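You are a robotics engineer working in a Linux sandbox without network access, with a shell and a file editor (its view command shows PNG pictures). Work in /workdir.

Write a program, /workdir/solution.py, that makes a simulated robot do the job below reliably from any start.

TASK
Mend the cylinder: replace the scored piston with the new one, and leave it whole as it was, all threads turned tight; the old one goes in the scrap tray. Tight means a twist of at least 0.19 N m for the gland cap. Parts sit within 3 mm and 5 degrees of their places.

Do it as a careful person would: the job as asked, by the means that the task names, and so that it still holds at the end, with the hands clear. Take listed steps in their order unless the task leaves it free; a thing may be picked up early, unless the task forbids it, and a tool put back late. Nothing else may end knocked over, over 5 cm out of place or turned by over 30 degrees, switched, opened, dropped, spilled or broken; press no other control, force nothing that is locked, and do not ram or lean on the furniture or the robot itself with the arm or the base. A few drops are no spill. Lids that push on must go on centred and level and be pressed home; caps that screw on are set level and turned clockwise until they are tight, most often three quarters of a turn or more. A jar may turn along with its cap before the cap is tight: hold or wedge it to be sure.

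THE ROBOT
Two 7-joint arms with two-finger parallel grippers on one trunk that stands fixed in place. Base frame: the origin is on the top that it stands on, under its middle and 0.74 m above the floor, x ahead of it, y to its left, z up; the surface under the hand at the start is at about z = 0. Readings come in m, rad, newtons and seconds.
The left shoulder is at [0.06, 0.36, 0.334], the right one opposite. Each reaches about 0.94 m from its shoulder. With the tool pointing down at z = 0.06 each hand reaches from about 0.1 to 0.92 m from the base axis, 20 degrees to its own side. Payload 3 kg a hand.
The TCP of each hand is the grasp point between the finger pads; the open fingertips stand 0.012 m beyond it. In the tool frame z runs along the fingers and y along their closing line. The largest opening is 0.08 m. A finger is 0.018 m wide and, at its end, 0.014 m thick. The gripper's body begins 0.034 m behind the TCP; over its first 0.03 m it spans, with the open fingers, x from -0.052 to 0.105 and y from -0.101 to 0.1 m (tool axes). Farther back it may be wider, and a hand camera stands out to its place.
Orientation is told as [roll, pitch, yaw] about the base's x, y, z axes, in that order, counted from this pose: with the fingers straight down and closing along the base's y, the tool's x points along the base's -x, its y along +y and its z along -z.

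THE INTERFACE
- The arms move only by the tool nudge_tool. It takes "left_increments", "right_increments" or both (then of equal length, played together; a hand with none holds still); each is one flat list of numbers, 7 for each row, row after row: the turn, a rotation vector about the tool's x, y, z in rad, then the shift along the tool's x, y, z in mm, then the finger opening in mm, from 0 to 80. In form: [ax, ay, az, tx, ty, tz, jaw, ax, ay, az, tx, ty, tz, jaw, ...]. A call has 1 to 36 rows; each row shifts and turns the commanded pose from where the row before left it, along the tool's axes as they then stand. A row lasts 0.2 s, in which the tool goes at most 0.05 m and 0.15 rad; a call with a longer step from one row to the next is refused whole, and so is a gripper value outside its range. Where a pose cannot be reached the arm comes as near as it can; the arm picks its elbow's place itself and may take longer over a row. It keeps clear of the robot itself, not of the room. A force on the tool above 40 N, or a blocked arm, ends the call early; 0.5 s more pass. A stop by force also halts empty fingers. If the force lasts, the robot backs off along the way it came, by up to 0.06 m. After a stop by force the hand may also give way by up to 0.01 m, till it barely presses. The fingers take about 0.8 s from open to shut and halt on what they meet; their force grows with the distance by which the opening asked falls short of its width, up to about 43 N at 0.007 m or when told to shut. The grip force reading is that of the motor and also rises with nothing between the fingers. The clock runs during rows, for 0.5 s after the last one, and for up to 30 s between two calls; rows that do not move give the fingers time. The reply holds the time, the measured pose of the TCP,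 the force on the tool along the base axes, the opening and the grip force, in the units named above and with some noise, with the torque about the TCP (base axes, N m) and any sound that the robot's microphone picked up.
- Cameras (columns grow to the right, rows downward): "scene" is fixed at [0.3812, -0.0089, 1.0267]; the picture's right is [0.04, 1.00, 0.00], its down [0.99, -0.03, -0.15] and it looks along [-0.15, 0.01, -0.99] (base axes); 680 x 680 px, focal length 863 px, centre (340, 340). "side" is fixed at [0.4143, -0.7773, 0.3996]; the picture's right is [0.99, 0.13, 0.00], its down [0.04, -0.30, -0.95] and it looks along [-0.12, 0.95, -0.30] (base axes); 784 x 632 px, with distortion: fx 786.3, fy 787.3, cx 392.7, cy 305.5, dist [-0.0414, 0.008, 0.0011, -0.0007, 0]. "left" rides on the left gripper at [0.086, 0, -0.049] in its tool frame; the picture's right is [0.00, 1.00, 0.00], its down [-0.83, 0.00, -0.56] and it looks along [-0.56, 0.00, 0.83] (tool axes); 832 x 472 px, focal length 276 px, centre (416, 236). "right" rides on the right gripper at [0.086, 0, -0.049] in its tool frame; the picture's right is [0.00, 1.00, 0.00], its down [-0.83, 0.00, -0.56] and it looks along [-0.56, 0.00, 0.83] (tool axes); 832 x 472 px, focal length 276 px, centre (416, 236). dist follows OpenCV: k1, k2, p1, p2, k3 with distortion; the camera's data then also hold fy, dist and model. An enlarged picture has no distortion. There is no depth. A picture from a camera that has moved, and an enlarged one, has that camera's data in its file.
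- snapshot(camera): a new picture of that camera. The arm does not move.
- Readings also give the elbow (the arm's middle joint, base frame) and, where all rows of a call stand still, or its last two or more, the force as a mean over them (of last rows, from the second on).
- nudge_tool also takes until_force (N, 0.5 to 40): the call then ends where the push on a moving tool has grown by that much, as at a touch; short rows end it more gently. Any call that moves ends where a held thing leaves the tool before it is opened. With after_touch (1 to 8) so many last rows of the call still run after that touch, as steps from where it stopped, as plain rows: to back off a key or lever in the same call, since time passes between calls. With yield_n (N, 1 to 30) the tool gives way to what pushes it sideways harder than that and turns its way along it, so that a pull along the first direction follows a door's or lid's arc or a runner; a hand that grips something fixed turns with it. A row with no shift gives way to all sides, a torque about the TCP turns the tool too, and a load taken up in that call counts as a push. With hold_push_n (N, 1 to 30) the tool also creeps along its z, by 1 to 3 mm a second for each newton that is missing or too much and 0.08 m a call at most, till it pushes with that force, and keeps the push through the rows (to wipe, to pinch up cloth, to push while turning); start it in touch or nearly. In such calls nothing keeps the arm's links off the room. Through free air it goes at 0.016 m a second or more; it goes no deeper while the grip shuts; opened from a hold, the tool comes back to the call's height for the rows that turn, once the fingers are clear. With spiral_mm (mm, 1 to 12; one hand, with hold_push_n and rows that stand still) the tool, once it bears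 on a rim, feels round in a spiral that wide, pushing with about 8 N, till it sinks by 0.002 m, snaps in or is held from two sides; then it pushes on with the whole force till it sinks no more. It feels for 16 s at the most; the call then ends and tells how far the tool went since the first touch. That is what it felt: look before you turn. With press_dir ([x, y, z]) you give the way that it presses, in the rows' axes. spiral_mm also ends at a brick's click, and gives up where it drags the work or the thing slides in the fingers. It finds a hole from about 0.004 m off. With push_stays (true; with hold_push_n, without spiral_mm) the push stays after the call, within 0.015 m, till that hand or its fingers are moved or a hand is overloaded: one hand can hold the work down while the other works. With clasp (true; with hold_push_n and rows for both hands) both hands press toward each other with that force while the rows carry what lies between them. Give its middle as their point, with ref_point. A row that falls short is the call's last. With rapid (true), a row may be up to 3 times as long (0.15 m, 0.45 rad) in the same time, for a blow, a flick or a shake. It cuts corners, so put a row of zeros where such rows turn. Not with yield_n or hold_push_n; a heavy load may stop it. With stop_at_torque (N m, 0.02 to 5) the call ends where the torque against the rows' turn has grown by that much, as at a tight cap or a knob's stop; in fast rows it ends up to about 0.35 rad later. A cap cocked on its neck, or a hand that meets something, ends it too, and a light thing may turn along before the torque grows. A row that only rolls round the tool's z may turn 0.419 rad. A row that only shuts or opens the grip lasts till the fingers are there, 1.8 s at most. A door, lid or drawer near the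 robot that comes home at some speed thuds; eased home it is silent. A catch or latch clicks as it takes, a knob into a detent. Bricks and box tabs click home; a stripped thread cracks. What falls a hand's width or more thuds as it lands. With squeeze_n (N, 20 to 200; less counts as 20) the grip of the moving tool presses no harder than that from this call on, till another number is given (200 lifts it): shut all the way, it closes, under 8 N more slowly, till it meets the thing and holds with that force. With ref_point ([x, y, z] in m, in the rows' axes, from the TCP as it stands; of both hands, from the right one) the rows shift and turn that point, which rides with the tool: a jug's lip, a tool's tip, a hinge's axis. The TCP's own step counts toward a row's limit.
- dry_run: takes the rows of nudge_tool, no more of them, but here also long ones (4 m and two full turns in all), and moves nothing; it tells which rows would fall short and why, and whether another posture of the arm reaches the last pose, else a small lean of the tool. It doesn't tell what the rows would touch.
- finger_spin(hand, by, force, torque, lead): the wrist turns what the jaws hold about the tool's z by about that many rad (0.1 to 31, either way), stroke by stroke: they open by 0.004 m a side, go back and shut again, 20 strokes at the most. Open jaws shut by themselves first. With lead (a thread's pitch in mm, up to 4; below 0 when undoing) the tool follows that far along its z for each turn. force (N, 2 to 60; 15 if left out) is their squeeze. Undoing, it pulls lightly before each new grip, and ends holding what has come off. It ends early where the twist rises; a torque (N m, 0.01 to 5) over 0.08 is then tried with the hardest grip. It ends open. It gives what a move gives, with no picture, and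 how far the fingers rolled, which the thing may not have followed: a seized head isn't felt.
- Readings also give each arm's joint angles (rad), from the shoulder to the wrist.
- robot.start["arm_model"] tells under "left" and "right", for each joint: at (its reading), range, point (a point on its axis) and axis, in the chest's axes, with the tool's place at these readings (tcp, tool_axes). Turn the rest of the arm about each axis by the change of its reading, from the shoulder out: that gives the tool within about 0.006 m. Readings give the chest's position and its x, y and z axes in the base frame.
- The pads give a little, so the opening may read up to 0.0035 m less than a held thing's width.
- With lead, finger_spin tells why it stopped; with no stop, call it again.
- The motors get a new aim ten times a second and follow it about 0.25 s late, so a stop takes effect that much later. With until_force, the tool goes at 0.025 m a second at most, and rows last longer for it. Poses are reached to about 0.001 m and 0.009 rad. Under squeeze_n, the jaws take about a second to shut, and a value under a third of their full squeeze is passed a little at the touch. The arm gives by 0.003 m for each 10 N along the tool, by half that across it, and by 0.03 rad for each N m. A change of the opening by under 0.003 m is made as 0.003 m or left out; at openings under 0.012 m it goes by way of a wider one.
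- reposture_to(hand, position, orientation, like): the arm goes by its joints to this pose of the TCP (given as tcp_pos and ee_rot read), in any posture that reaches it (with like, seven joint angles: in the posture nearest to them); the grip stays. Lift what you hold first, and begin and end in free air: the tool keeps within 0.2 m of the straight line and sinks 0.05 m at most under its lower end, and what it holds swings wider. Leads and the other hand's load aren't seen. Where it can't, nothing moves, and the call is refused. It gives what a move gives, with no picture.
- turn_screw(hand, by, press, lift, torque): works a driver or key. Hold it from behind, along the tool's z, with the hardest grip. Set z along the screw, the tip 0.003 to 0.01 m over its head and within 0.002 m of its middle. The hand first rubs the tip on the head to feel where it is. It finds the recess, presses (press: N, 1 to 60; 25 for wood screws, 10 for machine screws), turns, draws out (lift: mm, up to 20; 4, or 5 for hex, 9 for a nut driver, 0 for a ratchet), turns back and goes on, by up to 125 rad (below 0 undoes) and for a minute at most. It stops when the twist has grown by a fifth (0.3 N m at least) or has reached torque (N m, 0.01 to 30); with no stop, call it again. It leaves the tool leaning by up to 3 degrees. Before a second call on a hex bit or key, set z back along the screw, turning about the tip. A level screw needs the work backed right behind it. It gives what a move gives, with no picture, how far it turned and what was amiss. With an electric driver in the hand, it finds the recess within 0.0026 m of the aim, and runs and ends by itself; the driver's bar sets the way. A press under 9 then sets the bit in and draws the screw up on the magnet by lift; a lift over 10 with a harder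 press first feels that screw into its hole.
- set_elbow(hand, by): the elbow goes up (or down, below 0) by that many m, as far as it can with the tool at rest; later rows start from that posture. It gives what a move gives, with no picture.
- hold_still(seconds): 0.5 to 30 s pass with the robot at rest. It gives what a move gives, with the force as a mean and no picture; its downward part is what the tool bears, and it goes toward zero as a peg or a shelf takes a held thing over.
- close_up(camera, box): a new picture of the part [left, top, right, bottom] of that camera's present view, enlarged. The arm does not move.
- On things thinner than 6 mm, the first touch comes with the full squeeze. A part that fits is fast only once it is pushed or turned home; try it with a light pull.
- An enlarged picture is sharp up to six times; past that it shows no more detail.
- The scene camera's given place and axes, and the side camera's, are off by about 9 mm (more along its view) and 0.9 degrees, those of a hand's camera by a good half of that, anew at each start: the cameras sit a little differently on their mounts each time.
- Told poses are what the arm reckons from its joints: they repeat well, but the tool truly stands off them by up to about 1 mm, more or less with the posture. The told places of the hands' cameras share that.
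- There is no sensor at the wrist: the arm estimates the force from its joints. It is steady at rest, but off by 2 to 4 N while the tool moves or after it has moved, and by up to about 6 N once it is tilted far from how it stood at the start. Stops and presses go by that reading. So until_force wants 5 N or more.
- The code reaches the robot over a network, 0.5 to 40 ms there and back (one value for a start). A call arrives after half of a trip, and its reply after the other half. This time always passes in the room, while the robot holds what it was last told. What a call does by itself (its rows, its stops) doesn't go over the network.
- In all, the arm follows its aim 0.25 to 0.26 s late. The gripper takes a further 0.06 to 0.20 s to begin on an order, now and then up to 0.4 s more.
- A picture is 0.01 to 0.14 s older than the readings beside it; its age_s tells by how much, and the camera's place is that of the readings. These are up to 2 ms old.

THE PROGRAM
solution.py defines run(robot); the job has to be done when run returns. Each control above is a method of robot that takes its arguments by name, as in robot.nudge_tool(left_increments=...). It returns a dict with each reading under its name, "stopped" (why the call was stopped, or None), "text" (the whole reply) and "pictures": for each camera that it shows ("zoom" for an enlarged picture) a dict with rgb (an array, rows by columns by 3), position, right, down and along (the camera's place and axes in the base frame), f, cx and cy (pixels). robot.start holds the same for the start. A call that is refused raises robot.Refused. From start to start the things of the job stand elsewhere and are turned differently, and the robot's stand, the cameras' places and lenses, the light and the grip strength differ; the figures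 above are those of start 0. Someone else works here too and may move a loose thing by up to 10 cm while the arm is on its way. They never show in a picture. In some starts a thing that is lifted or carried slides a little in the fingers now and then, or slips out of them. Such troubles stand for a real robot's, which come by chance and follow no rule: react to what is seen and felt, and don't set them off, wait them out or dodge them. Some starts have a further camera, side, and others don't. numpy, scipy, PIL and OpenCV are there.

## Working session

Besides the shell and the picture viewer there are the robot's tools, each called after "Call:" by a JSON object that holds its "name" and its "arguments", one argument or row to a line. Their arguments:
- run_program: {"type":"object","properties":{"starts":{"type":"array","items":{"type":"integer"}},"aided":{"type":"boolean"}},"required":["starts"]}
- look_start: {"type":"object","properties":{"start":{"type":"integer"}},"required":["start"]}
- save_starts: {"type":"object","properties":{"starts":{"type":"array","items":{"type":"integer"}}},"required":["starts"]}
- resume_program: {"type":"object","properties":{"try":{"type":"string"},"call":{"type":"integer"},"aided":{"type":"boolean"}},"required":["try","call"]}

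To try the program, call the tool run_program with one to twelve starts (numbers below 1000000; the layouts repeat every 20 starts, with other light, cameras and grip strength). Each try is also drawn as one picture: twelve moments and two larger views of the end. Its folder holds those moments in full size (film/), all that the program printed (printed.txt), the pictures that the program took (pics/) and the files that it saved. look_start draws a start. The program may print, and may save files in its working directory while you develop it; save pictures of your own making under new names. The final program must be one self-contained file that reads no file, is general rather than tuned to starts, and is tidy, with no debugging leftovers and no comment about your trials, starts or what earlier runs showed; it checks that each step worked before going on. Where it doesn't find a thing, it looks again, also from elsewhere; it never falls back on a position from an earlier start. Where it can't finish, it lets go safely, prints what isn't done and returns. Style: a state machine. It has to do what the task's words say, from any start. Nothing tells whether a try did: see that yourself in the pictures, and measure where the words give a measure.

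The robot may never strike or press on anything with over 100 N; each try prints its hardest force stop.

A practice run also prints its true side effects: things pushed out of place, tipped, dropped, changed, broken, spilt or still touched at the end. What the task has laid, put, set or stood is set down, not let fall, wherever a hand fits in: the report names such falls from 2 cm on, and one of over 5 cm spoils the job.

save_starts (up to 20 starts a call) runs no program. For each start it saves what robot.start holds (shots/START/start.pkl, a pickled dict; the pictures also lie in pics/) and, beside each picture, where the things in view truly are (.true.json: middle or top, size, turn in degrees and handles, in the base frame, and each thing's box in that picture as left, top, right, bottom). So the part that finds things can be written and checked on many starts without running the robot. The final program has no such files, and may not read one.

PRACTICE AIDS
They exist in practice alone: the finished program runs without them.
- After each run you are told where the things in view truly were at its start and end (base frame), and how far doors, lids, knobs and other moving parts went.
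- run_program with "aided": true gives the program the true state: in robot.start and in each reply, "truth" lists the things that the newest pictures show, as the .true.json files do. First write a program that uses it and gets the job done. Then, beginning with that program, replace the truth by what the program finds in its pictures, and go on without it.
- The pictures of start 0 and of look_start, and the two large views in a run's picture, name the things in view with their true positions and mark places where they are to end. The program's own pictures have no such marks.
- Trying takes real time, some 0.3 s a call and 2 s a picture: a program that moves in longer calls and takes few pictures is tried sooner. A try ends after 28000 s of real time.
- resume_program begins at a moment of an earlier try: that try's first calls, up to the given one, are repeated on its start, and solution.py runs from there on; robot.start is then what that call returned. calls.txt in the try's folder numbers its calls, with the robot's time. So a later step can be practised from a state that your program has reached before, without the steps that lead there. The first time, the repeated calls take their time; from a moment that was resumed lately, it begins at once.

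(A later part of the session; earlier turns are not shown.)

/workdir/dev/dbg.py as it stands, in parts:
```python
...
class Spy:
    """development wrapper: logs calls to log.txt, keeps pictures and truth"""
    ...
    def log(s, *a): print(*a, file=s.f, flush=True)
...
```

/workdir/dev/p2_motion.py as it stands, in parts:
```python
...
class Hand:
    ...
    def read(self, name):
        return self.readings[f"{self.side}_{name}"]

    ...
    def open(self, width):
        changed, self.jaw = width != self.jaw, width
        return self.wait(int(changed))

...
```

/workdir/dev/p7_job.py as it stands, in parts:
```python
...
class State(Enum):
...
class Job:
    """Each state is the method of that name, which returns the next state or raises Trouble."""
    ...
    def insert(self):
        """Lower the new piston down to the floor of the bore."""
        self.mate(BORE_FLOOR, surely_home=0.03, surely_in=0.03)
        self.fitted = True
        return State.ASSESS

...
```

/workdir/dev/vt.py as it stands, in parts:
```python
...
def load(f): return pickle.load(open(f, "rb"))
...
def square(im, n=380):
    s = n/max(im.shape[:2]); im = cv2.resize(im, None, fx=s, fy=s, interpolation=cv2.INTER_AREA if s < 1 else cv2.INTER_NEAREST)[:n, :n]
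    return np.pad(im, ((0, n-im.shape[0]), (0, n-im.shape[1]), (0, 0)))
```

```bash
cd /workdir && cat dev/p7_job.py
```

```text
# ---------------------------------------------------------------- the job

BORE_FLOOR, BORE_RIM, CAP_HOME = 0.026, 0.09, 0.074  # heights; the last is that of the tight cap's foot
THREAD, LEAD = 6 * np.pi, 0.0015 / (2 * np.pi)       # the cap's thread: its length, and its rise for each rad
STOP_TWIST, TIGHT_TWIST, TIGHT_SQUEEZE = 0.3, 0.28, 24
ABOVE_ALL = 0.135
SURE_MATCH = 0.8
MOST_TROUBLES, MOST_STEPS, MOST_STROKES = 14, 120, 8

PARKED = Pose(np.array([0.45, -0.6, 0.4]), -0.5)
SURVEYS = [Pose.pitched([0.3, -0.03, 0.36], 0.0, 0.18), Pose.pitched([0.36, -0.2, 0.34], 0.0, 0.45),
           Pose.pitched([0.42, 0.2, 0.34], 0.0, 0.45), Pose.pitched([0.3, -0.03, 0.34], 0.0, 0.65)]


class State(Enum):
    PREPARE = auto()
    ASSESS = auto()
    MEASURE = auto()
    UNSCREW = auto()
    TAKE = auto()
    PUT_DOWN = auto()
    SCRAP = auto()
    INSERT = auto()
    SEAT = auto()
    TIGHTEN = auto()
    RECOVER = auto()
    DONE = auto()


@dataclass
class Hold:
    """A part in the fingers: its place in the tool frame, and the hand's pitch when it was taken."""
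    part: Part
    place: Place
    pitch: float

    @classmethod
    def of(cls, part, place, pose):
        foot = pose.axes.T @ (place.foot - pose.pos)
        return cls(part, Place(foot * [1, 0, 1], pose.axes.T @ place.axis), pose.pitch)

    @property
    def righting(self):
        """The change of pitch that stands the part up or, if it is upside down, lays it on its side."""
        change = wrap(np.arctan2(self.place.axis[0], -self.place.axis[2]) - self.pitch)
        return change if abs(change) < 2.4 else np.copysign(np.pi / 2, -self.pitch)

    def place_at(self, pose):
        return Place(pose.pos + pose.axes @ self.place.foot, pose.axes @ self.place.axis)

    def pose_on(self, spot, yaw, pitch):
        """The pose in which the part's thick end is over a spot and its lowest point at the spot's height."""
        place = self.place_at(Pose.pitched(np.zeros(3), yaw, pitch))
        return Pose.pitched(spot - at(place.point(Part.MIDDLE), self.part.points(place)[:, 2].min()), yaw, pitch)


class Job:
    """Each state is the method of that name, which returns the next state or raises Trouble."""

    def __init__(self, robot):
        self.robot = robot
        self.hand, self.idle_hand, self.camera = Hand(robot, "left"), Hand(robot, "right"), Camera(robot, "left")
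        self.cylinder = self.tray = self.leaflet = None
        self.places = {}
        self.sightings, self.calibrated = [], False
        self.wanted = self.hold = None
        self.chosen, self.failed = None, []
        self.parked = self.scrapped = self.fitted = self.tight = False

    def run(self):
        state, troubles = State.PREPARE, 0
        for _ in range(MOST_STEPS):
            if state is State.DONE:
                print("Done: the new piston is in, the cap is tight and the scored piston is in the scrap tray.")
                return
            if troubles >= MOST_TROUBLES:
                break
            try:
                state = getattr(self, state.name.lower())()
            except (Trouble, self.robot.Refused) as trouble:
                print(f"{state.name}: {trouble}")
                if state is State.RECOVER:
                    self.hold = None  # what cannot be lifted is stuck fast, and cannot fall
                state, troubles = State.RECOVER, troubles + 1
        self.give_up()

    # ------------------------------------------------------------ states

    def prepare(self):
        """Take the right arm out of the way."""
        idle = self.idle_hand
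        idle.queue, idle.aim = [], idle.pose
        idle.to(idle.aim.height(max(idle.aim.pos[2], 0.34)), PARKED).go()
        self.parked = True
        self.hand.to(self.hand.aim.height(max(self.hand.aim.pos[2], 0.34)))
        return State.ASSESS

    def assess(self):
        """Look the table over, from other places too if need be, and choose the next step."""
        for pose in SURVEYS:
            if pose is not SURVEYS[0] and not self.hand.reaches(pose):
                continue
            self.travel(pose)
            view = self.camera.look()
            self.tray = Tray.find(view) or self.tray
            if pose is SURVEYS[0] and not self.hold:
                self.leaflet = Leaflet.find(view) or self.leaflet
            state = self.tray and self.next_step(view)
            if state:
                return state
        raise Trouble(f"the {self.wanted.name if self.tray else 'scrap tray'} is nowhere to be seen")

    def measure(self):
        """See the cap from two opposite sides, which gives both the cylinder's axis and the camera's mount."""
        low, _ = self.hover_over_cylinder()
        for yaw in (low + np.pi, low):
            self.hand.roll(yaw).wait().go()
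            view, cap = self.cap_on_cylinder(self.camera.look())
            if cap.score < SURE_MATCH:
                raise Trouble("the cap does not look as it should")
            self.sightings.append((view, cap.point(Part.MIDDLE)))
        mount, middle, worst = calibrate(self.sightings, CAP_HOME + Part.MIDDLE)
        if worst > 5:
            raise Trouble("the views of the cap disagree")
        self.camera.mount, self.cylinder, self.calibrated = mount, at(middle, 0), True
        return State.UNSCREW

    def unscrew(self):
        """Undo the cap stroke by stroke, till a light pull lifts it."""
        hand, self.tight = self.hand, False
        low, high = self.hover_over_cylinder()
        foot = self.inspect_cap().foot[2]
        for _ in range(MOST_STROKES):
            self.grip_cap(foot, low)
            rise = np.clip(CAP_HOME + THREAD * LEAD - foot, 0, (high - low) * LEAD)
            hand.roll(high, rise).go(free=False)
            foot, turned = foot + rise, hand.aim
            if rise < (high - low) * LEAD and not hand.feel(turned.pos + 0.008 * UP, 10):
                self.lift(Hold.of(CAP, Place(at(self.cylinder, foot)), turned))
                return State.PUT_DOWN
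        raise Trouble("the cap does not come off")

    def take(self):
        """Pick up the wanted part, after a close look at it."""
        hand, part, place = self.hand, self.wanted, self.places[self.wanted]
        jaw = min(WIDE_OPEN, part.width + 0.026)
        pose = self.choose(self.grips_on(part, place), jaw, part)
        hand.open(WIDE_OPEN)
        self.travel(pose.shifted(0.052 * UP))
        if place.foot[2] != BORE_FLOOR:
            pose, place = self.home_in(part, place, pose)
        hand.open(jaw).go()
        if hand.feel(pose.pos):
            raise Trouble(f"the fingers met something on their way to the {part.name}")
        hand.shut().go(free=False, squeeze_n=200)
        if not hand.grips(part.width):
            raise Trouble(f"the fingers missed the {part.name}")
        self.lift(Hold.of(part, place, pose))
        if part is OLD:
            return State.SCRAP
        if place.axis[2] < 0.9:
            return State.PUT_DOWN
        return State.INSERT if part is NEW else State.SEAT

    def put_down(self):
        """Set the held part on a free spot of the table, the right way up or a step nearer to that."""
        hold, obstacles = self.hold, self.obstacles(self.hold.part)
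        shortfalls = [0.0] if abs(hold.righting) < 0.2 else [0.0, 0.15, 0.3]
        options = []
        for radius in (0.15, 0.18, 0.22, 0.26):
            for spot in (self.cylinder + radius * heading(angle) for angle in np.arange(18) * np.pi / 9):
                room = apart(obstacles, spot).min()
                if spot[0] > 0.17 and room > 0.055 and self.from_shoulders(spot) > 0.28:
                    cost = 10 * radius + 20 * max(0, 0.09 - room)
                    options += [(cost + 6 * short, spot, hold.pitch + hold.righting - np.copysign(short, hold.righting))
                                for short in shortfalls]
        self.set_down(options, MAT, 0.04)
        return State.ASSESS

    def scrap(self):
        """Set the scored piston down in the tray."""
        spots = [at(self.tray.point(a, b), Tray.FLOOR) for a in (0, -0.03, 0.03) for b in (0, -0.018, 0.018)]
        costs = [20 * apart(spot, self.tray.middle) + 40 * max(0, 0.32 - self.from_shoulders(spot)) for spot in spots]
        self.set_down([(cost, spot, self.hold.pitch) for cost, spot in zip(costs, spots)], RED, 0.032)
        return State.ASSESS

    def insert(self):
        """Lower the new piston down to the floor of the bore."""
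        self.mate(BORE_FLOOR, surely_home=0.03, surely_in=0.03)
        self.fitted = True
        return State.ASSESS

    def seat(self):
        """Lower the cap over the rod onto the start of its thread."""
        self.mate(CAP_HOME + THREAD * LEAD, surely_home=0.002, surely_in=0.019)
        return State.TIGHTEN

    def tighten(self):
        """Screw the cap down, the last stretch slowly, till it bears the twist and is back at its height."""
        hand = self.hand
        low, high = self.hover_over_cylinder()
        cap = self.inspect_cap()
        if cap.foot[2] > CAP_HOME + THREAD * LEAD + 0.0025 or apart(cap.foot, self.cylinder) > 0.0025:
            print("The cap does not sit on its thread.")
            return State.UNSCREW
        to_go = np.clip((cap.foot[2] - CAP_HOME) / LEAD, 0, THREAD)
        for _ in range(MOST_STROKES):
            self.grip_cap(CAP_HOME + to_go * LEAD, high, TIGHT_SQUEEZE)
            quick = np.clip(to_go - 2.0, 0, high - low)
            met = (hand.screw(high - quick, -quick * LEAD, ROW_ROLL, STOP_TWIST)
                   or hand.screw(low, -min(high - quick - low, to_go - quick) * LEAD, 0.1, STOP_TWIST))
            to_go = max(0.0, to_go - (high - hand.aim.yaw))
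            if (met or to_go == 0) and self.twist_borne() >= TIGHT_TWIST:
                break
        else:
            raise Trouble("the cap does not come tight")
        hand.to(hand.aim.height(ABOVE_ALL + 0.012)).wait().go()
        if self.inspect_cap().foot[2] > CAP_HOME + 0.0015:
            print("The cap is stuck short of its place.")
            return State.UNSCREW
        self.tight = True
        return State.ASSESS

    def recover(self):
        """Keep what is still safely held, let go of anything else, and rise clear."""
        hand = self.hand
        self.failed += [self.chosen] if self.chosen else []
        self.chosen, hand.queue = None, []
        hand.wait().play()
        hand.aim = hand.pose
        if self.hold and not hand.grips(self.hold.part.width):
            self.hold = None
        if not self.hold and hand.jaw == 0 and hand.read("opening") > 0.005:
            hand.open(min(WIDE_OPEN, hand.read("opening") + 0.016))
        self.rise()
        return State.ASSESS if self.parked else State.PREPARE

    def give_up(self):
        """Let go safely and say what is left to do."""
        for step in (self.recover, self.put_down, self.recover, self.lower_and_let_go):
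            try:
                if self.hold or step == self.recover:
                    step()
            except (Trouble, self.robot.Refused) as trouble:
                print(f"While stopping: {trouble}")
        left = [text for done, text in ((self.scrapped, "the scored piston is not in the scrap tray"),
                                        (self.fitted, "the new piston is not in the cylinder"),
                                        (self.tight, "the cap has not been put back and tightened")) if not done]
        print(f"Not finished: {'; '.join(left) or 'the last check was not passed'}.")

    # ------------------------------------------------------------ looking

    def next_step(self, view):
        """The step that this view calls for, or None if it does not show the part needed for that."""
        if self.hold:
            return State.SCRAP if self.hold.part is OLD else State.PUT_DOWN
        if not self.calibrated:
            return self.first_step(view)
        close, cap = self.cap_on_cylinder(view)
        capped = cap.score > SURE_MATCH and apart(cap.foot, self.cylinder) < 0.01
        in_bore = Place(at(self.cylinder, BORE_FLOOR))
        tip = fit(close, OLD_TIP, in_bore, sideways(0.001))
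        old_in_bore = tip.score > SURE_MATCH and apart(tip.foot, self.cylinder) < 0.005
        self.scrapped = not old_in_bore and self.tray.loaded(view)
        missing = [part for part, in_place in ((OLD, old_in_bore or self.scrapped), (NEW, self.fitted), (CAP, capped))
                   if not in_place and not self.spot(view, part)]
        if capped and not self.fitted:
            return State.UNSCREW
        self.wanted = next((part for part, done in ((OLD, self.scrapped), (NEW, self.fitted), (CAP, capped))
                            if not done), None)
        if self.wanted is None:
            return State.DONE if self.tight else State.TIGHTEN
        if old_in_bore:
            self.places[OLD] = in_bore
        elif self.wanted is NEW and NEW in missing and apart(self.places.get(NEW, in_bore).foot, self.cylinder) < 0.01:
            self.places[NEW] = in_bore  # lost over the bore and not on the table: the fingers will feel for it
            missing.remove(NEW)
        return None if self.wanted in missing else State.TAKE

    def first_step(self, view):
        """Find the cylinder by its cap."""
        self.wanted, self.cylinder = CAP, None
        close, cap = self.search(view, replace(CAP, profile=CAP_ON_ROD), [(UP, CAP_HOME + Part.MIDDLE)])
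        if not cap:
            return None
        self.cylinder = at(cap.foot, 0)
        cap = fit(close, CAP_ON_ROD, cap, anyways(close, cap.foot))
        self.sightings = [(close, cap.point(Part.MIDDLE))]
        self.wanted = NEW
        return State.MEASURE if self.spot(view, NEW) else None

    def search(self, view, part, rests):
        """An enlarged view that shows a part for sure, and its place. The leaflet's printed likenesses are left out."""
        blobs = view.blobs(part.colour, part.radius)
        spots = view.on_level(blobs, 0)
        likely = (spots[:, 0] > 0.03) & (spots[:, 0] < 0.66) & (np.abs(spots[:, 1]) < 0.55)
        if self.leaflet:
            likely &= ~self.leaflet.hides(spots)
        if self.cylinder is not None:
            likely &= apart(spots, self.cylinder) > 0.055
        tried = []
        for rough in best_resting(view, part, rests, blobs[likely][:8]):
            middle = rough.point(Part.MIDDLE)
            if rough.score > 0.65 and all(apart(middle, other) > 0.02 for other in tried):
                tried.append(middle)
                close = self.camera.zoom(view, rough.point(part.length / 2), 0.07)
                place = best_resting(close, part, rests, [close.project(middle)])[0]
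                if place.score > SURE_MATCH:
                    return close, place
        return None, None

    def spot(self, view, part):
        """Note where a part rests on the table; returns whether it was found."""
        _, place = self.search(view, part, part.rests())
        if place:
            self.places[part] = place
        return bool(place)

    def cap_on_cylinder(self, view):
        """An enlarged view of the cylinder's top, and the best match for the cap there."""
        guess = Place(at(self.cylinder, CAP_HOME + 0.003))
        close = self.camera.zoom(view, guess.point(0.02), 0.055)
        return close, fit(close, CAP_ON_ROD, guess, anyways(close, guess.foot))

    def inspect_cap(self):
        _, cap = self.cap_on_cylinder(self.camera.look())
        if cap.score < SURE_MATCH or apart(cap.foot, self.cylinder) > 0.01:
            raise Trouble("the cap is not on the cylinder")
        return cap

    def home_in(self, part, place, pose):
        """Hover over a part till it is seen to be where the hand expects it; returns the grip and the place."""
        first = place
        for _ in range(5):
            close = self.camera.zoom(self.camera.look(), place.point(part.length / 2), 0.03 + part.length / 2)
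            seen = fit_resting(close, part, place)
            if seen.score < SURE_MATCH or apart(seen.foot, first.foot) > 0.012:
                raise Trouble(f"the {part.name} is not where it was")
            shift = at(seen.point(part.grip) - place.point(part.grip), 0)
            pose, place = Pose.pitched(pose.pos + shift, pose.yaw + np.cross(place.axis, seen.axis)[2], pose.pitch), seen
            self.hand.to(pose.height(self.hand.aim.pos[2])).wait().go()
            if np.linalg.norm(shift) < 0.0015:
                return pose, place
        raise Trouble(f"the {part.name} does not stay still")

    # ------------------------------------------------------------ planning

    def obstacles(self, apart_from):
        """Points on the cylinder in its fixture, the tray, the leaflet and the loose parts but one."""
        points = [tube_points(self.cylinder, UP, radius, 0, top)
                  for radius, top in ((0.09, 0.015), (0.065, 0.035), (0.04, 0.07), (0.028, 0.09))]
        points += [thing.points() for thing in (self.tray, self.leaflet) if thing]
        points += [part.points(place) for part, place in self.places.items() if part is not apart_from]
        return np.vstack(points)

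    def from_shoulders(self, point):
        return min(apart(point, hand.shoulder) for hand in (self.hand, self.idle_hand))

    def yaws(self, point, first=0.0, step=np.pi / 8):
        """The yaws `first` plus so many steps that the wrist allows at a point."""
        low, high = self.hand.yaw_range(point)
        return first + step * np.arange(np.ceil((low - first) / step), (high - first) / step)

    def grips_on(self, part, place):
        """Poses that grip a part, each with a cost: the nearer upright the hand is with the part righted, the better."""
        point = place.point(part.grip)
        yaws = self.yaws(point, np.arctan2(place.axis[1], place.axis[0]), np.pi) if place.lying else self.yaws(point)
        options = []
        for yaw in yaws:
            for pitch in (0.0, 0.18, -0.18, 0.36, -0.36, 0.54, -0.54, 0.7):
                pose = Pose.pitched(point, yaw, pitch)
                pose = pose.shifted(UP * max(0, 0.0025 - lowest_points(pose)[0]))
                righting = 0 if part is OLD else Hold.of(part, place, pose).righting
                options.append((4 * abs(pitch + righting), pose))
        return options

    def choose(self, options, jaw, part):
        """The cheapest of the (cost, pose) options that leaves the hand room and is in reach."""
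        obstacles, ranked = self.obstacles(part), []
        for cost, pose in options:
            if lowest_points(pose)[1:].min() > 0.003:
                room = clearance(pose, jaw, obstacles)
                tried = sum(other.gap(pose)[0] < 0.02 and other.gap(pose)[1] < 0.5 for other in self.failed)
                if room > 0.003:
                    ranked.append((cost + 60 * max(0, 0.025 - room) + 0.1 * abs(pose.yaw - self.hand.aim.yaw)
                                   + 0.3 * tried, pose))
        for _, pose in sorted(ranked, key=lambda option: option[0])[:120]:
            if self.hand.reaches(*self.route(pose), pose.height(ABOVE_ALL + 0.08)):
                self.chosen = pose
                return pose
        raise Trouble(f"the hand has no way to get there with the {part.name}")

    def safe_height(self, pose):
        """The TCP height at which the hand and its load pass over the cylinder and the parts."""
        lowest = lowest_points(pose).min()
        if self.hold:
            lowest = min(lowest, self.hold.part.points(self.hold.place_at(pose))[:, 2].min())
        return ABOVE_ALL + pose.pos[2] - lowest

    def route(self, goal):
        """Up, across and down."""
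        start = self.hand.aim
        level = max(self.safe_height(start), self.safe_height(goal))
        return start.height(max(level, start.pos[2])), goal.height(max(level, goal.pos[2])), goal

    # ------------------------------------------------------------ moving

    def travel(self, goal):
        self.hand.to(*self.route(goal)).wait().go()
        if self.hold and not self.hand.grips(self.hold.part.width):
            raise Trouble(f"the {self.hold.part.name} is no longer held")

    def rise(self):
        hand = self.hand
        hand.to(hand.aim.height(max(self.safe_height(hand.aim), hand.aim.pos[2])), shift=0.018).go()
        if not self.hold:
            hand.open(WIDE_OPEN)

    def lift(self, hold):
        self.hold = hold
        self.rise()

    def let_go(self):
        hand, hold, self.hold, self.chosen = self.hand, self.hold, None, None
        self.places[hold.part] = hold.place_at(hand.aim)
        hand.open(min(WIDE_OPEN, hold.part.width + 0.022))
        self.rise()

    def lower_and_let_go(self):
        self.hand.feel(at(self.hand.aim.pos, 0.01))
        self.let_go()

    def set_down(self, options, colour, radius):
        """Set the held part on one of the (cost, spot, pitch) options, if only `colour` shows round that spot."""
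        hand, hold = self.hand, self.hold
        poses = [(cost, hold.pose_on(spot, yaw, pitch)) for cost, spot, pitch in options for yaw in self.yaws(spot)]
        pose = self.choose(poses, min(WIDE_OPEN, hold.part.width + 0.026), hold.part)
        self.travel(pose.height(self.safe_height(pose)))
        spot = at(hold.place_at(pose).point(Part.MIDDLE), 0)
        around = np.vstack([tube_points(spot, UP, part * radius, 0, 0, 0.004) for part in (0.3, 0.65, 1)])
        if self.camera.look().share(colour, around) < 0.93:
            raise Trouble(f"the spot for the {hold.part.name} is not as expected")
        hand.to(pose.shifted(0.045 * UP)).go()
        if not hand.feel(pose.pos - 0.008 * UP, 6) or hand.aim.pos[2] > pose.pos[2] + 0.026:
            raise Trouble(f"the {hold.part.name} did not come to rest at the expected height")
        self.let_go()

    def mate(self, height, surely_home, surely_in):
        """Lower the held part along the cylinder's axis toward a height, feeling for the way where it catches.

        It may hang lower in the fingers than when it was taken, so the hand may stop short by `surely_in`.
        """
        hand, hold = self.hand, self.hold
        spot = at(self.cylinder, height)
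        pose = self.choose([(0, hold.pose_on(spot, yaw, hold.pitch)) for yaw in self.yaws(spot)],
                           min(WIDE_OPEN, hold.part.width + 0.026), hold.part)
        self.travel(pose.height(self.safe_height(pose)))
        self.places[hold.part] = Place(spot)
        caught = np.inf
        for _ in range(4):
            if not hand.feel(at(hand.aim.pos, pose.pos[2] - 0.008), 8):
                raise Trouble(f"the {hold.part.name} met nothing")
            short = hand.aim.pos[2] - pose.pos[2]
            if short < surely_home or short > caught - 0.002:
                break
            caught = short
            hand.spiral(0.004)
        if short > surely_in or not hand.grips(hold.part.width):
            raise Trouble(f"the {hold.part.name} does not go into its place")
        self.let_go()

    def hover_over_cylinder(self):
        """Bring the open hand upright over the rod; returns the range of yaws there."""
        hand = self.hand
        low, high = hand.yaw_range(self.cylinder)
        pose = Pose(at(self.cylinder, ABOVE_ALL + 0.012), np.clip(hand.aim.yaw, low + 0.3, high - 0.3))
        hand.open(WIDE_OPEN)
        self.travel(pose)
        return hand.yaw_range()

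    def grip_cap(self, foot, yaw, squeeze=200):
        """Take a new grip on the cap on the cylinder, with its foot at this height."""
        hand = self.hand
        pose = Pose(at(self.cylinder, foot + CAP.grip + 0.001), yaw)
        if hand.jaw == WIDE_OPEN:
            hand.roll(yaw).open(CAP.width + 0.016).go()
            if hand.feel(pose.pos):
                raise Trouble("the fingers met something on their way to the cap")
        else:
            hand.open(CAP.width + 0.011).to(replace(pose, yaw=hand.aim.yaw)).roll(yaw).go(free=False)
        hand.shut().go(free=False, squeeze_n=squeeze)
        if not hand.grips(CAP.width):
            raise Trouble("the fingers missed the cap")

    def twist_borne(self):
        """Turn the gripped cap a little further and let go; returns the twist that it bore."""
        hand = self.hand
        hand.roll(hand.aim.yaw - 0.08, angle=0.04).wait(3).go(free=False)
        loaded = hand.read("torque")[2]
        hand.open(CAP.width + 0.011).wait(3).go(free=False)
        return loaded - hand.read("torque")[2]


def run(robot):
    Job(robot).run()
```

```bash
cd /workdir && cat > dev/dbgrun.py <<'EOF'


_STATES = [s.name.lower() for s in State if s is not State.DONE]
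def _traced(name):
    fn = getattr(Job, name)
    def call(self):
        self.robot.tag = name
        import time
        self.robot.log("==", name, "wanted", self.wanted and self.wanted.name, "cpu", round(time.process_time(), 1))
        _trace.append(name[:4])
        try:
            return fn(self)
        except Exception as e:
            self.robot.log("   XXX", repr(e)); raise
    setattr(Job, name, call)
_trace = []
for _n in _STATES: _traced(_n)
_tb = Job.twist_borne
def _twist(self):
    v = _tb(self); self.robot.log("   twist borne", v); _trace.append(f"tw{v:.2f}"); return v
Job.twist_borne = _twist
_fit = fit
def run(robot):
    spy = Spy(robot)
    job = Job(spy)
    for name in ("search", "cap_on_cylinder", "choose"):
        def w(name=name, fn=getattr(job, name)):
            def call(*a, **k):
                r = fn(*a, **k)
                spy.log("   ", name, a[1].name if name == "search" else "", r[1] if isinstance(r, tuple) else r)
                return r
            return call
        setattr(job, name, w())
    try:
        job.run()
    except Exception:
        import traceback
        print(traceback.format_exc()[-1200:])
    print(" ".join(_trace), "calls", spy.n, "t", spy.last.get("t"))
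EOF
cat > build.sh <<'EOF'
#!/bin/bash
cd /workdir
cat dev/p1_head.py dev/p2_motion.py dev/p3_room.py dev/p4_sight.py dev/p5_parts.py dev/p6_things.py dev/p7_job.py > dev/final.py
if [ "$1" = dev ]; then cat dev/final.py dev/dbg.py dev/dbgrun.py ${2:+dev/$2} > solution.py; else cp dev/final.py solution.py; fi
python3 -c "import ast;ast.parse(open('solution.py').read())" && python3 -c "import solution" && echo built
EOF
chmod +x build.sh && ./build.sh dev; python3 -m pyflakes solution.py 2>&1 | head; cat dev/mock.py | head -80
```

```text
built
python3.13: No module named pyflakes
"""kinematic stand-in to catch programming errors before a real run"""
import pickle, json, sys, os, numpy as np, importlib.util, tempfile
from scipy.spatial.transform import Rotation as Rot
R0 = np.diag([-1.0, 1, -1])
class Refused(Exception): pass
class Mock:
    Refused = Refused
    def __init__(s, n):
        s.start = pickle.load(open(f"/workdir/shots/{n}/start.pkl", "rb"))
        s.start["truth"] = json.load(open(f"/workdir/shots/{n}/pics/000_scene.true.json"))["things"]
        for t in json.load(open(f"/workdir/shots/{n}/pics/000_left.true.json"))["things"]: s.start["truth"].append(t)
        s.st = {k: v for k, v in s.start.items() if k not in ("pictures", "arm_model")}
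        s.R = {h: Rot.from_euler("xyz", s.st[h+"_ee_rot"]).as_matrix() @ R0 for h in ("left", "right")}; s.yaw = dict(left=0, right=0)
    def nudge_tool(s, **kw):
        for h in ("left", "right"):
            if h+"_increments" not in kw: continue
            rows = np.array(kw[h+"_increments"]).reshape(-1, 7); assert 1 <= len(rows) <= 36
            p = np.array(s.st[h+"_tcp_pos"])
            for r in rows:
                roll = np.abs(r[:2]).max() < 1e-5 and np.linalg.norm(r[3:6]) < 1
                assert np.linalg.norm(r[3:6]) <= 50 and np.linalg.norm(r[:3]) <= (0.419 if roll else 0.15) and 0 <= r[6] <= 80, r
                p = p + s.R[h] @ r[3:6]/1000; s.R[h] = s.R[h] @ Rot.from_rotvec(r[:3]).as_matrix(); s.yaw[h] -= r[2]
            s.st[h+"_tcp_pos"] = list(p); s.st[h+"_ee_rot"] = list(Rot.from_matrix(s.R[h] @ R0).as_euler("xyz")); s.st[h+"_opening"] = rows[-1][6]/1000
            s.st[h+"_joint angles"] = [0]*6 + [(s.yaw[h] - np.arctan2(p[1] - (0.36 if h == "left" else -0.36), p[0] - 0.06))*(1 if h == "left" else -1)]
            s.st["t"] += 0.5 + 0.2*len(rows)
        return dict(s.st, pictures={})
    def hold_still(s, **kw): return dict(s.st, pictures={})
    def dry_run(s, **kw): return dict(stopped=None, text="every row is in reach")
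    def snapshot(s, camera): return dict(stopped=None, text="", pictures={camera: s.start["pictures"][camera]}, truth=s.st["truth"])
    def close_up(s, camera, box):
        assert box[2] > box[0] and box[3] > box[1], box
        return dict(stopped=None, text="", pictures={"zoom": s.start["pictures"][camera]}, truth=s.st["truth"])
if __name__ == "__main__":
    spec = importlib.util.spec_from_file_location("sol", "/workdir/solution.py"); m = importlib.util.module_from_spec(spec); sys.modules["sol"] = m; spec.loader.exec_module(m)
    os.chdir(tempfile.mkdtemp())
    for n in sys.argv[1:]:
        r = Mock(int(n)); m.run(r); print(n, "t", round(r.st["t"])); os.system("grep chosen log.txt")
```

Call:
{"name": "run_program", "arguments": {
  "starts": [0,1,3],
  "aided": true
}}

```text
start 0: the program ran to its end; ended at 115 s after 123 calls; force stops 0; side effects: none; picture: runs/012_start0/film.png
truly, at the start (base frame, m): new piston middle [0.381, -0.172, 0.047], turned 179.0 degrees; gland cap middle [0.285, 0.0, 0.087], turned -90.0 degrees; scored piston middle [0.285, 0.0, 0.073], turned -90.0 degrees; scrap tray top [0.32, 0.22, 0.004], turned -90.0 degrees; leaflet middle [0.601, -0.064, 0.133], turned -71.0 degrees; scrap tray middle [0.32, 0.22, 0.018], turned -90.0 degrees
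truly, at the end (base frame, m): new piston middle [0.381, -0.172, 0.047], turned 179.0 degrees; gland cap middle [0.421, -0.116, 0.013], turned -44.0 degrees; scored piston middle [0.285, 0.0, 0.073], turned -90.0 degrees; scrap tray top [0.32, 0.22, 0.004], turned -90.0 degrees; leaflet middle [0.601, -0.064, 0.133], turned -71.0 degrees; scrap tray middle [0.32, 0.22, 0.018], turned -90.0 degrees
TAKE: the hand has no way to get there with the scored piston
TAKE: the hand has no way to get there with the scored piston
TAKE: the hand has no way to get there with the scored piston
TAKE: the hand has no way to get there with the scored piston
TAKE: the hand has no way to get there with the scored piston
TAKE: the hand has no way to get there with the scored piston
TAKE: the hand has no way to get there with the scored piston
TAKE: the hand has no way to get there with the scored piston
TAKE: the hand has no way to get there with the scored piston
TAKE: the hand has no way to get there with the scored piston
TAKE: the hand has no way to get there with the scored piston
TAKE: the hand has no way to get there with the scored piston
TAKE: the hand has no way to get there with the scored piston
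TAKE: the hand has no way to get there with the scored piston
Not finished: the scored piston is not in the scrap tray; the new piston is not in the cylinder; the cap has not been put back and tightened.
prep asse meas unsc put_ asse take reco asse take reco asse take reco asse take reco asse take reco asse take reco asse take reco asse take reco asse take reco asse take reco asse take reco asse take reco asse take reco asse take reco reco calls 123 t 114.9

start 1: the program ran to its end; ended at 115 s after 121 calls; force stops 0; side effects: none; picture: runs/012_start1/film.png
truly, at the start (base frame, m): new piston middle [0.256, -0.097, 0.047], turned 63.0 degrees; gland cap middle [0.335, 0.0, 0.087], turned -90.0 degrees; scored piston middle [0.335, 0.0, 0.073], turned -90.0 degrees; scrap tray top [0.37, 0.22, 0.004], turned -90.0 degrees; leaflet middle [0.623, -0.053, 0.133], turned -101.0 degrees; scrap tray middle [0.37, 0.22, 0.018], turned -90.0 degrees
truly, at the end (base frame, m): new piston middle [0.256, -0.097, 0.047], turned 63.0 degrees; gland cap middle [0.424, -0.155, 0.013], turned -67.0 degrees; scored piston middle [0.335, 0.0, 0.073], turned -90.0 degrees; scrap tray top [0.37, 0.22, 0.004], turned -90.0 degrees; leaflet middle [0.623, -0.053, 0.133], turned -101.0 degrees; scrap tray middle [0.37, 0.22, 0.018], turned -90.0 degrees
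TAKE: the hand has no way to get there with the scored piston
TAKE: the hand has no way to get there with the scored piston
TAKE: the hand has no way to get there with the scored piston
TAKE: the hand has no way to get there with the scored piston
TAKE: the hand has no way to get there with the scored piston
TAKE: the hand has no way to get there with the scored piston
TAKE: the hand has no way to get there with the scored piston
TAKE: the hand has no way to get there with the scored piston
TAKE: the hand has no way to get there with the scored piston
TAKE: the hand has no way to get there with the scored piston
TAKE: the hand has no way to get there with the scored piston
TAKE: the hand has no way to get there with the scored piston
TAKE: the hand has no way to get there with the scored piston
TAKE: the hand has no way to get there with the scored piston
Not finished: the scored piston is not in the scrap tray; the new piston is not in the cylinder; the cap has not been put back and tightened.
prep asse meas unsc put_ asse take reco asse take reco asse take reco asse take reco asse take reco asse take reco asse take reco asse take reco asse take reco asse take reco asse take reco asse take reco asse take reco asse take reco reco calls 121 t 115.0

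start 3: the program ran to its end; ended at 116 s after 124 calls; force stops 0; side effects: none; picture: runs/012_start3/film.png
truly, at the start (base frame, m): new piston middle [0.276, -0.196, 0.047], turned 123.0 degrees; gland cap middle [0.335, -0.05, 0.087], turned -90.0 degrees; scored piston middle [0.335, -0.05, 0.073], turned -90.0 degrees; scrap tray top [0.37, 0.17, 0.004], turned -90.0 degrees; leaflet middle [0.594, -0.018, 0.133], turned -75.0 degrees; scrap tray middle [0.37, 0.17, 0.018], turned -90.0 degrees
truly, at the end (base frame, m): new piston middle [0.276, -0.196, 0.047], turned 123.0 degrees; gland cap middle [0.197, 0.066, 0.013], turned -34.0 degrees; scored piston middle [0.335, -0.05, 0.073], turned -90.0 degrees; scrap tray top [0.37, 0.17, 0.004], turned -90.0 degrees; leaflet middle [0.594, -0.018, 0.133], turned -75.0 degrees; scrap tray middle [0.37, 0.17, 0.018], turned -90.0 degrees
TAKE: the hand has no way to get there with the scored piston
TAKE: the hand has no way to get there with the scored piston
TAKE: the hand has no way to get there with the scored piston
TAKE: the hand has no way to get there with the scored piston
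TAKE: the hand has no way to get there with the scored piston
TAKE: the hand has no way to get there with the scored piston
TAKE: the hand has no way to get there with the scored piston
TAKE: the hand has no way to get there with the scored piston
TAKE: the hand has no way to get there with the scored piston
TAKE: the hand has no way to get there with the scored piston
TAKE: the hand has no way to get there with the scored piston
TAKE: the hand has no way to get there with the scored piston
TAKE: the hand has no way to get there with the scored piston
TAKE: the hand has no way to get there with the scored piston
Not finished: the scored piston is not in the scrap tray; the new piston is not in the cylinder; the cap has not been put back and tightened.
prep asse meas unsc put_ asse take reco asse take reco asse take reco asse take reco asse take reco asse take reco asse take reco asse take reco asse take reco asse take reco asse take reco asse take reco asse take reco asse take reco reco calls 124 t 116.5
```

```bash
cd /workdir && head -70 runs/012_start0/log.txt | cut -c1-260
```

```text
== prepare wanted None cpu 0.4
1 r   t 2.9 [0.4498, -0.5998, 0.4002] [0.003, -0.002, -0.504] F [0.1, 1.3, -0.3] Tz -0.13 op 0.08 0.0 q7 0.033  
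== assess wanted None cpu 0.4
2 l   t 5.6 [0.2992, -0.0299, 0.3608] [0.0, 0.176, 0.002] F [0.8, 0.8, 1.1] Tz 0.07 op 0.08 0.1 q7 0.803  
3 snapshot {'camera': 'left'}
4 close_up {'camera': 'left', 'box': [382, 110, 494, 222]}
    search gland cap Place(foot=array([ 0.2809, -0.0021,  0.074 ]), axis=array([0., 0., 1.]), score=np.float64(0.9465210238050016))
5 close_up {'camera': 'left', 'box': [44, 0, 124, 80]}
6 close_up {'camera': 'left', 'box': [752, 0, 832, 80]}
    search new piston Place(foot=array([0.1064, 0.3728, 0.0199]), axis=array([-0.9029,  0.4031, -0.1494]), score=np.float64(0.8214568363788757))
== measure wanted new piston cpu 2.1
7 l   t 9.5 [0.2809, -0.0028, 0.1471] [0.002, 0.003, 0.002] F [-1.0, 0.1, 0.4] Tz 0.05 op 0.08 0.1 q7 1.012  
8 l   t 10.9 [0.2811, -0.003, 0.1467] [-0.003, 0.003, -1.19] F [1.1, 0.0, 0.1] Tz 0.08 op 0.08 0.0 q7 -0.178  
9 snapshot {'camera': 'left'}
10 close_up {'camera': 'left', 'box': [302, 152, 532, 382]}
    cap_on_cylinder  Place(foot=array([0.2837, 0.0018, 0.0746]), axis=array([0., 0., 1.]), score=np.float64(0.9656188275185452))
11 l   t 13.6 [0.281, -0.0031, 0.1469] [0.003, -0.002, 1.953] F [0.3, 0.8, 1.3] Tz -0.02 op 0.08 0.0 q7 -3.32  
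12 snapshot {'camera': 'left'}
13 close_up {'camera': 'left', 'box': [298, 153, 528, 383]}
    cap_on_cylinder  Place(foot=array([ 0.2853, -0.0014,  0.0752]), axis=array([0., 0., 1.]), score=np.float64(0.9669496069858798))
== unscrew wanted new piston cpu 2.6
14 l   t 15.7 [0.2841, 0.0008, 0.1468] [-0.002, 0.0, 2.25] F [1.2, 0.4, 1.2] Tz 0.07 op 0.08 0.1 q7 -3.028  
15 snapshot {'camera': 'left'}
16 close_up {'camera': 'left', 'box': [297, 147, 531, 381]}
    cap_on_cylinder  Place(foot=array([0.2843, 0.0005, 0.0741]), axis=array([0., 0., 1.]), score=np.float64(0.9669963809205696))
17 l   t 17.5 [0.2841, 0.0007, 0.1468] [-0.002, 0.002, 1.963] F [-0.2, 0.1, 1.3] Tz -0.02 op 0.07 0.1 q7 -3.318  
18 l  {'until_force': 7.0} t 20.4 [0.2843, 0.0003, 0.0908] [-0.002, 0.002, 1.963] F [0.3, 0.5, 0.7] Tz 0.19 op 0.07 0.1 q7 -3.122  
19 l  {'squeeze_n': 200} t 22.1 [0.2852, 0.0007, 0.0905] [-0.002, 0.002, 1.963] F [3.4, 0.6, 0.8] Tz 0.08 op 0.054 43.3 q7 -3.122  
20 l   t 25.2 [0.2857, 0.0007, 0.0917] [-0.002, -0.004, 0.777] F [4.7, 0.5, 0.9] Tz 0.08 op 0.054 43.2 q7 1.721  
21 l   t 29.0 [0.2838, 0.0003, 0.0919] [0.003, 0.004, 1.956] F [0.8, 0.6, 0.6] Tz 0.02 op 0.065 0.1 q7 -3.129  
22 l  {'squeeze_n': 200} t 30.4 [0.2851, 0.0008, 0.092] [0.004, 0.005, 1.96] F [3.7, 0.4, 0.6] Tz -0.01 op 0.054 42.8 q7 -3.129  
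23 l   t 33.5 [0.2858, 0.0008, 0.0931] [0.002, 0.0, 0.777] F [5.1, -1.0, 0.0] Tz 0.08 op 0.054 43.0 q7 1.738  
24 l   t 37.1 [0.284, 0.0002, 0.093] [0.0, 0.0, 1.952] F [-0.1, 1.1, 0.9] Tz -0.07 op 0.065 0.1 q7 -3.149  
25 l  {'squeeze_n': 200} t 38.7 [0.2852, 0.0006, 0.093] [0.0, 0.0, 1.963] F [3.1, 1.1, 0.9] Tz -0.02 op 0.054 43.1 q7 -3.142  
26 l   t 41.9 [0.2857, 0.0007, 0.094] [0.0, -0.002, 0.777] F [4.0, 0.4, 0.5] Tz -0.15 op 0.054 43.3 q7 1.733  
27 l   t 45.4 [0.284, 0.0001, 0.0941] [0.002, 0.004, 1.955] F [0.1, 0.4, 0.3] Tz 0.08 op 0.065 0.1 q7 -3.138  
28 l  {'squeeze_n': 200} t 47.0 [0.285, 0.0008, 0.0941] [0.002, 0.004, 1.962] F [2.4, -0.4, 1.5] Tz 0.09 op 0.054 42.6 q7 -3.136  
29 l   t 50.2 [0.2851, 0.001, 0.0954] [-0.004, 0.0, 0.777] F [2.8, 1.3, -0.7] Tz -0.09 op 0.054 43.2 q7 1.731  
30 l  {'until_force': 10} t 51.1 [0.2836, 0.0011, 0.1036] [0.0, 0.0, 0.777] F [-0.4, 0.7, -0.6] Tz -0.18 op 0.054 42.9 q7 1.747  
31 l   t 52.2 [0.2838, 0.0011, 0.1522] [0.0, 0.0, 0.775] F [0.0, 0.7, -0.8] Tz -0.1 op 0.054 42.6 q7 1.796  
== put_down wanted new piston cpu 3.0
32 dry_run every row is in reach
    choose  Pose(pos=array([ 0.4222, -0.1154,  0.016 ]), yaw=np.float64(0.0), lean=array([0., 0.]))
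33 l   t 54.3 [0.4224, -0.1152, 0.1521] [-0.004, -0.003, -0.002] F [1.2, 0.6, 0.6] Tz 0.17 op 0.054 42.7 q7 0.873  
34 snapshot {'camera': 'left'}
35 l   t 55.5 [0.4225, -0.1163, 0.0619] [-0.002, 0.0, 0.0] F [-0.1, 0.7, 0.5] Tz 0.09 op 0.054 43.2 q7 0.838  
36 l  {'until_force': 6} t 58.4 [0.4225, -0.1168, 0.0165] [0.0, 0.0, -0.002] F [-1.0, -1.2, 0.2] Tz 0.06 op 0.054 42.9 q7 0.829 stopped in row 11 (left hand): TOUCH 
37 l   t 61.1 [0.4219, -0.1153, 0.1468] [-0.002, 0.0, 0.0] F [-0.5, 1.0, 0.3] Tz -0.01 op 0.076 0.0 q7 0.867  
== assess wanted new piston cpu 3.2
38 l   t 63.8 [0.3001, -0.0296, 0.3594] [0.0, 0.178, -0.005] F [-0.2, 0.9, 0.3] Tz 0.04 op 0.08 0.0 q7 0.915  
39 snapshot {'camera': 'left'}
40 close_up {'camera': 'left', 'box': [393, 122, 483, 212]}
    cap_on_cylinder  Place(foot=array([ 0.2821, -0.0006,  0.0806]), axis=array([0., 0., 1.]), score=np.float64(0.4058583046242133))
41 close_up {'camera': 'left', 'box': [272, 183, 360, 271]}
    search new piston Place(foot=array([ 0.3798, -0.1727,  0.    ]), axis=array([0., 0., 1.]), score=np.float64(0.9013475745943751))
42 close_up {'camera': 'left', 'box': [319, 200, 401, 282]}
    search gland cap Place(foot=array([ 0.4199, -0.117 ,  0.    ]), axis=array([0., 0., 1.]), score=np.float64(0.9581923805330304))
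== take wanted scored piston cpu 4.9
   XXX Trouble('the hand has no way to get there with the scored piston')
== recover wanted scored piston cpu 5.0
43 l   t 66.6 [0.3002, -0.0298, 0.3592] [0.002, 0.18, -0.005] F [-0.2, 1.0, 0.2] Tz 0.05 op 0.08 0.1 q7 0.915  
== assess wanted scored piston cpu 5.0
44 l   t 67.5 [0.3001, -0.0299, 0.3601] [0.002, 0.18, 0.003] F [0.1, 1.3, -0.4] Tz 0.04 op 0.08 0.0 q7 0.922  
45 snapshot {'camera': 'left'}
46 close_up {'camera': 'left', 'box': [393, 122, 483, 212]}
    cap_on_cylinder  Place(foot=array([0.2844, 0.0002, 0.0765]), axis=array([0., 0., 1.]), score=np.float64(0.4064185327310384))
47 close_up {'camera': 'left', 'box': [44, 0, 124, 80]}
    search new piston Place(foot=array([ 0.0895, -0.3846,  0.0199]), axis=array([ 0.9457,  0.2886, -0.1494]), score=np.float64(0.802728741650979))
48 close_up {'camera': 'left', 'box': [318, 200, 400, 282]}
    search gland cap Place(foot=array([ 0.42  , -0.1171,  0.    ]), axis=array([0., 0., 1.]), score=np.float64(0.9575382683963705))
```

```bash
cd /workdir && grep -n "0\.07[0-9]\|0\.10[0-9]\|0\.08[0-9]" dev/e7.py | head -20; grep -n "" runs/009_start8/log.txt | sed -n 25,75p | cut -c1-220; cat dev/vt.py
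```

```text
25:25 dry_run every row is in reach
26:chosen 1.5653244600001 Pose(pos=array([ 0.1711, -0.0476,  0.015 ]), yaw=np.float64(0.3927), lean=array([0., 0.])) 0.02930323413764012
27:26 l   t 49.9 [0.1703, -0.0483, 0.1481] [0.0, 0.004, 0.396] F [0.6, -0.5, -0.9] Tz 0.04 op 0.0543 44.5 q7 1.703  
28:27 l   t 51.0 [0.171, -0.048, 0.0356] [-0.001, 0.004, 0.396] F [-1.4, 1.8, -0.7] Tz 0.12 op 0.0543 43.8 q7 1.51  
29:28 l  {'until_force': 6} t 52.8 [0.1709, -0.0478, 0.0149] [0.0, 0.004, 0.396] F [-1.1, 0.8, -0.5] Tz 0.06 op 0.054 44.3 q7 1.485 stopped in row 5 (left hand): TOUCH 
30:29 l   t 56.5 [0.2852, 0.05, 0.1503] [-0.007, 0.003, -0.001] F [-1.3, -0.4, -0.5] Tz -0.01 op 0.0403 0.1 q7 1.025  
31:30 close_up {'camera': 'left', 'box': [311, 162, 522, 374]}
32:31 l   t 58.6 [0.2855, 0.0499, 0.104] [0.002, -0.004, 0.0] F [-1.3, 0.0, -1.7] Tz 0.08 op 0.0141 44.3 q7 0.916  
33:32 l   t 60.5 [0.2853, 0.0506, 0.1849] [0.0, -0.004, 0.0] F [-0.6, 1.3, -3.6] Tz 0.12 op 0.0141 44.4 q7 1.1  
34:33 close_up {'camera': 'left', 'box': [283, 144, 546, 407]}
35:34 snapshot {'camera': 'left'}
36:35 l   t 62.5 [0.3203, 0.2699, 0.1847] [0.0, 0.002, -0.002] F [-1.4, -0.5, -3.2] Tz 0.08 op 0.0141 43.7 q7 0.894  
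37:36 snapshot {'camera': 'left'}
38:37 l   t 63.2 [0.3202, 0.2694, 0.15] [0.0, 0.0, -0.002] F [-1.2, 1.3, -2.2] Tz -0.03 op 0.0141 44.3 q7 0.991  
39:TROUBLE left hand: the arm fell short
40:38 l hold_still {'seconds': 1.5} t 65.2 [0.3202, 0.2697, 0.1496] [0.0, 0.002, -0.002] F [-2.6, 1.4, -2.7] Tz 0.02 op 0.0141 44.1 q7 0.991  
41:39 l   t 69.3 [0.315, -0.0301, 0.3451] [-0.002, 0.3, -0.002] F [-1.2, 2.2, -0.7] Tz 0.3 op 0.0802 0.0 q7 0.962  ['heard: thud']
42:   !!! scored piston world [0.32  0.269 0.119] -> [0.32  0.271 0.051] rel [ 0.    -0.001  0.031] -> [-0.091  0.302  0.279] tilt 0 yaw -90.0
43:40 snapshot {'camera': 'left'}
"""offline test helpers"""
import pickle, glob, sys, os, time
src = "".join(open(f"/workdir/dev/{n}.py").read() for n in os.environ.get("PARTS", "p1_head p2_motion p3_room p4_sight p5_parts p6_things").split() if os.path.exists(f"/workdir/dev/{n}.py"))
exec(compile(src, "sol", "exec"))
np.set_printoptions(precision=4, suppress=True, linewidth=220)
RUNS = sorted(glob.glob("/workdir/runs/009_start*"), key=lambda d: int(d.split("start")[1]))
def files(d, tag): return sorted(glob.glob(f"{d}/v*_{tag}.pkl"))
def load(f): return pickle.load(open(f, "rb"))
def mat_of(d): return np.median(log_colours(load(files(d, "survey")[0])["cam"]["rgb"])[40:280].reshape(-1, 3), axis=0)
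def tru(v, name):
    for t in v["truth"] or []:
        if t["name"] == name and "centre" in t: return np.array(t["centre"])
def tool(v): return np.array(v["pos"]), Rotation.from_euler("xyz", v["rot"]).as_matrix() @ FINGERS_DOWN
PAL = np.array([[40,120,40],[0,220,255],[0,0,255],[255,80,0],[255,255,255],[0,0,0]], np.float32)
def classes(view): return np.clip(view.colours @ PAL, 0, 255).astype(np.uint8)
def sheet(ims, cols, w, out="/workdir/pics/m.png"):
    ims = [cv2.resize(im, (w, int(im.shape[0]*w/im.shape[1])), interpolation=cv2.INTER_AREA) for im in ims]
    H = max(i.shape[0] for i in ims); ims = [np.pad(i, ((0, H-i.shape[0]), (0,0), (0,0))) for i in ims]
    ims += [np.zeros_like(ims[0])]*(-len(ims) % cols)
    cv2.imwrite(out, np.vstack([np.hstack(ims[i:i+cols]) for i in range(0, len(ims), cols)]))
def overlay(rgb, view, profile, place):
    labels, w = paint(view, profile, place); im = rgb[:, :, ::-1].copy()
    l = labels.astype(int); l[l >= len(profile)] = 0
    e = np.zeros(l.shape, bool); e[1:] |= l[1:] != l[:-1]; e[:, 1:] |= l[:, 1:] != l[:, :-1]
    im[w][e] = (255, 0, 255); return im, w
def crop(im, w, pad=10):
    return im[max(0, w[0].start-pad):w[0].stop+pad, max(0, w[1].start-pad):w[1].stop+pad]
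def square(im, n=380):
    s = n/max(im.shape[:2]); im = cv2.resize(im, None, fx=s, fy=s, interpolation=cv2.INTER_AREA if s < 1 else cv2.INTER_NEAREST)[:n, :n]
    return np.pad(im, ((0, n-im.shape[0]), (0, n-im.shape[1]), (0, 0)))
```

```bash
cd /workdir && ls runs/012_start0/*.pkl | head -20; cat > /tmp/a.py <<'EOF'
import sys; sys.path.insert(0,'/workdir/dev')
from vt import *
d='/workdir/runs/012_start0'
ims=[]
for n in ('v003_assess','v005_assess','v006_assess','v047_assess'):
    v=load(f'{d}/{n}.pkl'); ims.append(v['cam']['rgb'][:,:,::-1].copy())
cv2.imwrite('/workdir/pics/m.png', np.vstack([ims[0], cv2.resize(np.hstack([square(i,400) for i in ims[1:]]),(832,277))]))
EOF
python3 /tmp/a.py
```

```text
runs/012_start0/v003_assess.pkl
runs/012_start0/v004_assess.pkl
runs/012_start0/v005_assess.pkl
runs/012_start0/v006_assess.pkl
runs/012_start0/v009_measure.pkl
runs/012_start0/v010_measure.pkl
runs/012_start0/v012_measure.pkl
runs/012_start0/v013_measure.pkl
runs/012_start0/v015_unscrew.pkl
runs/012_start0/v016_unscrew.pkl
runs/012_start0/v034_put_down.pkl
runs/012_start0/v039_assess.pkl
runs/012_start0/v040_assess.pkl
runs/012_start0/v041_assess.pkl
runs/012_start0/v042_assess.pkl
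runs/012_start0/v045_assess.pkl
runs/012_start0/v046_assess.pkl
runs/012_start0/v047_assess.pkl
runs/012_start0/v048_assess.pkl
runs/012_start0/v051_assess.pkl
```

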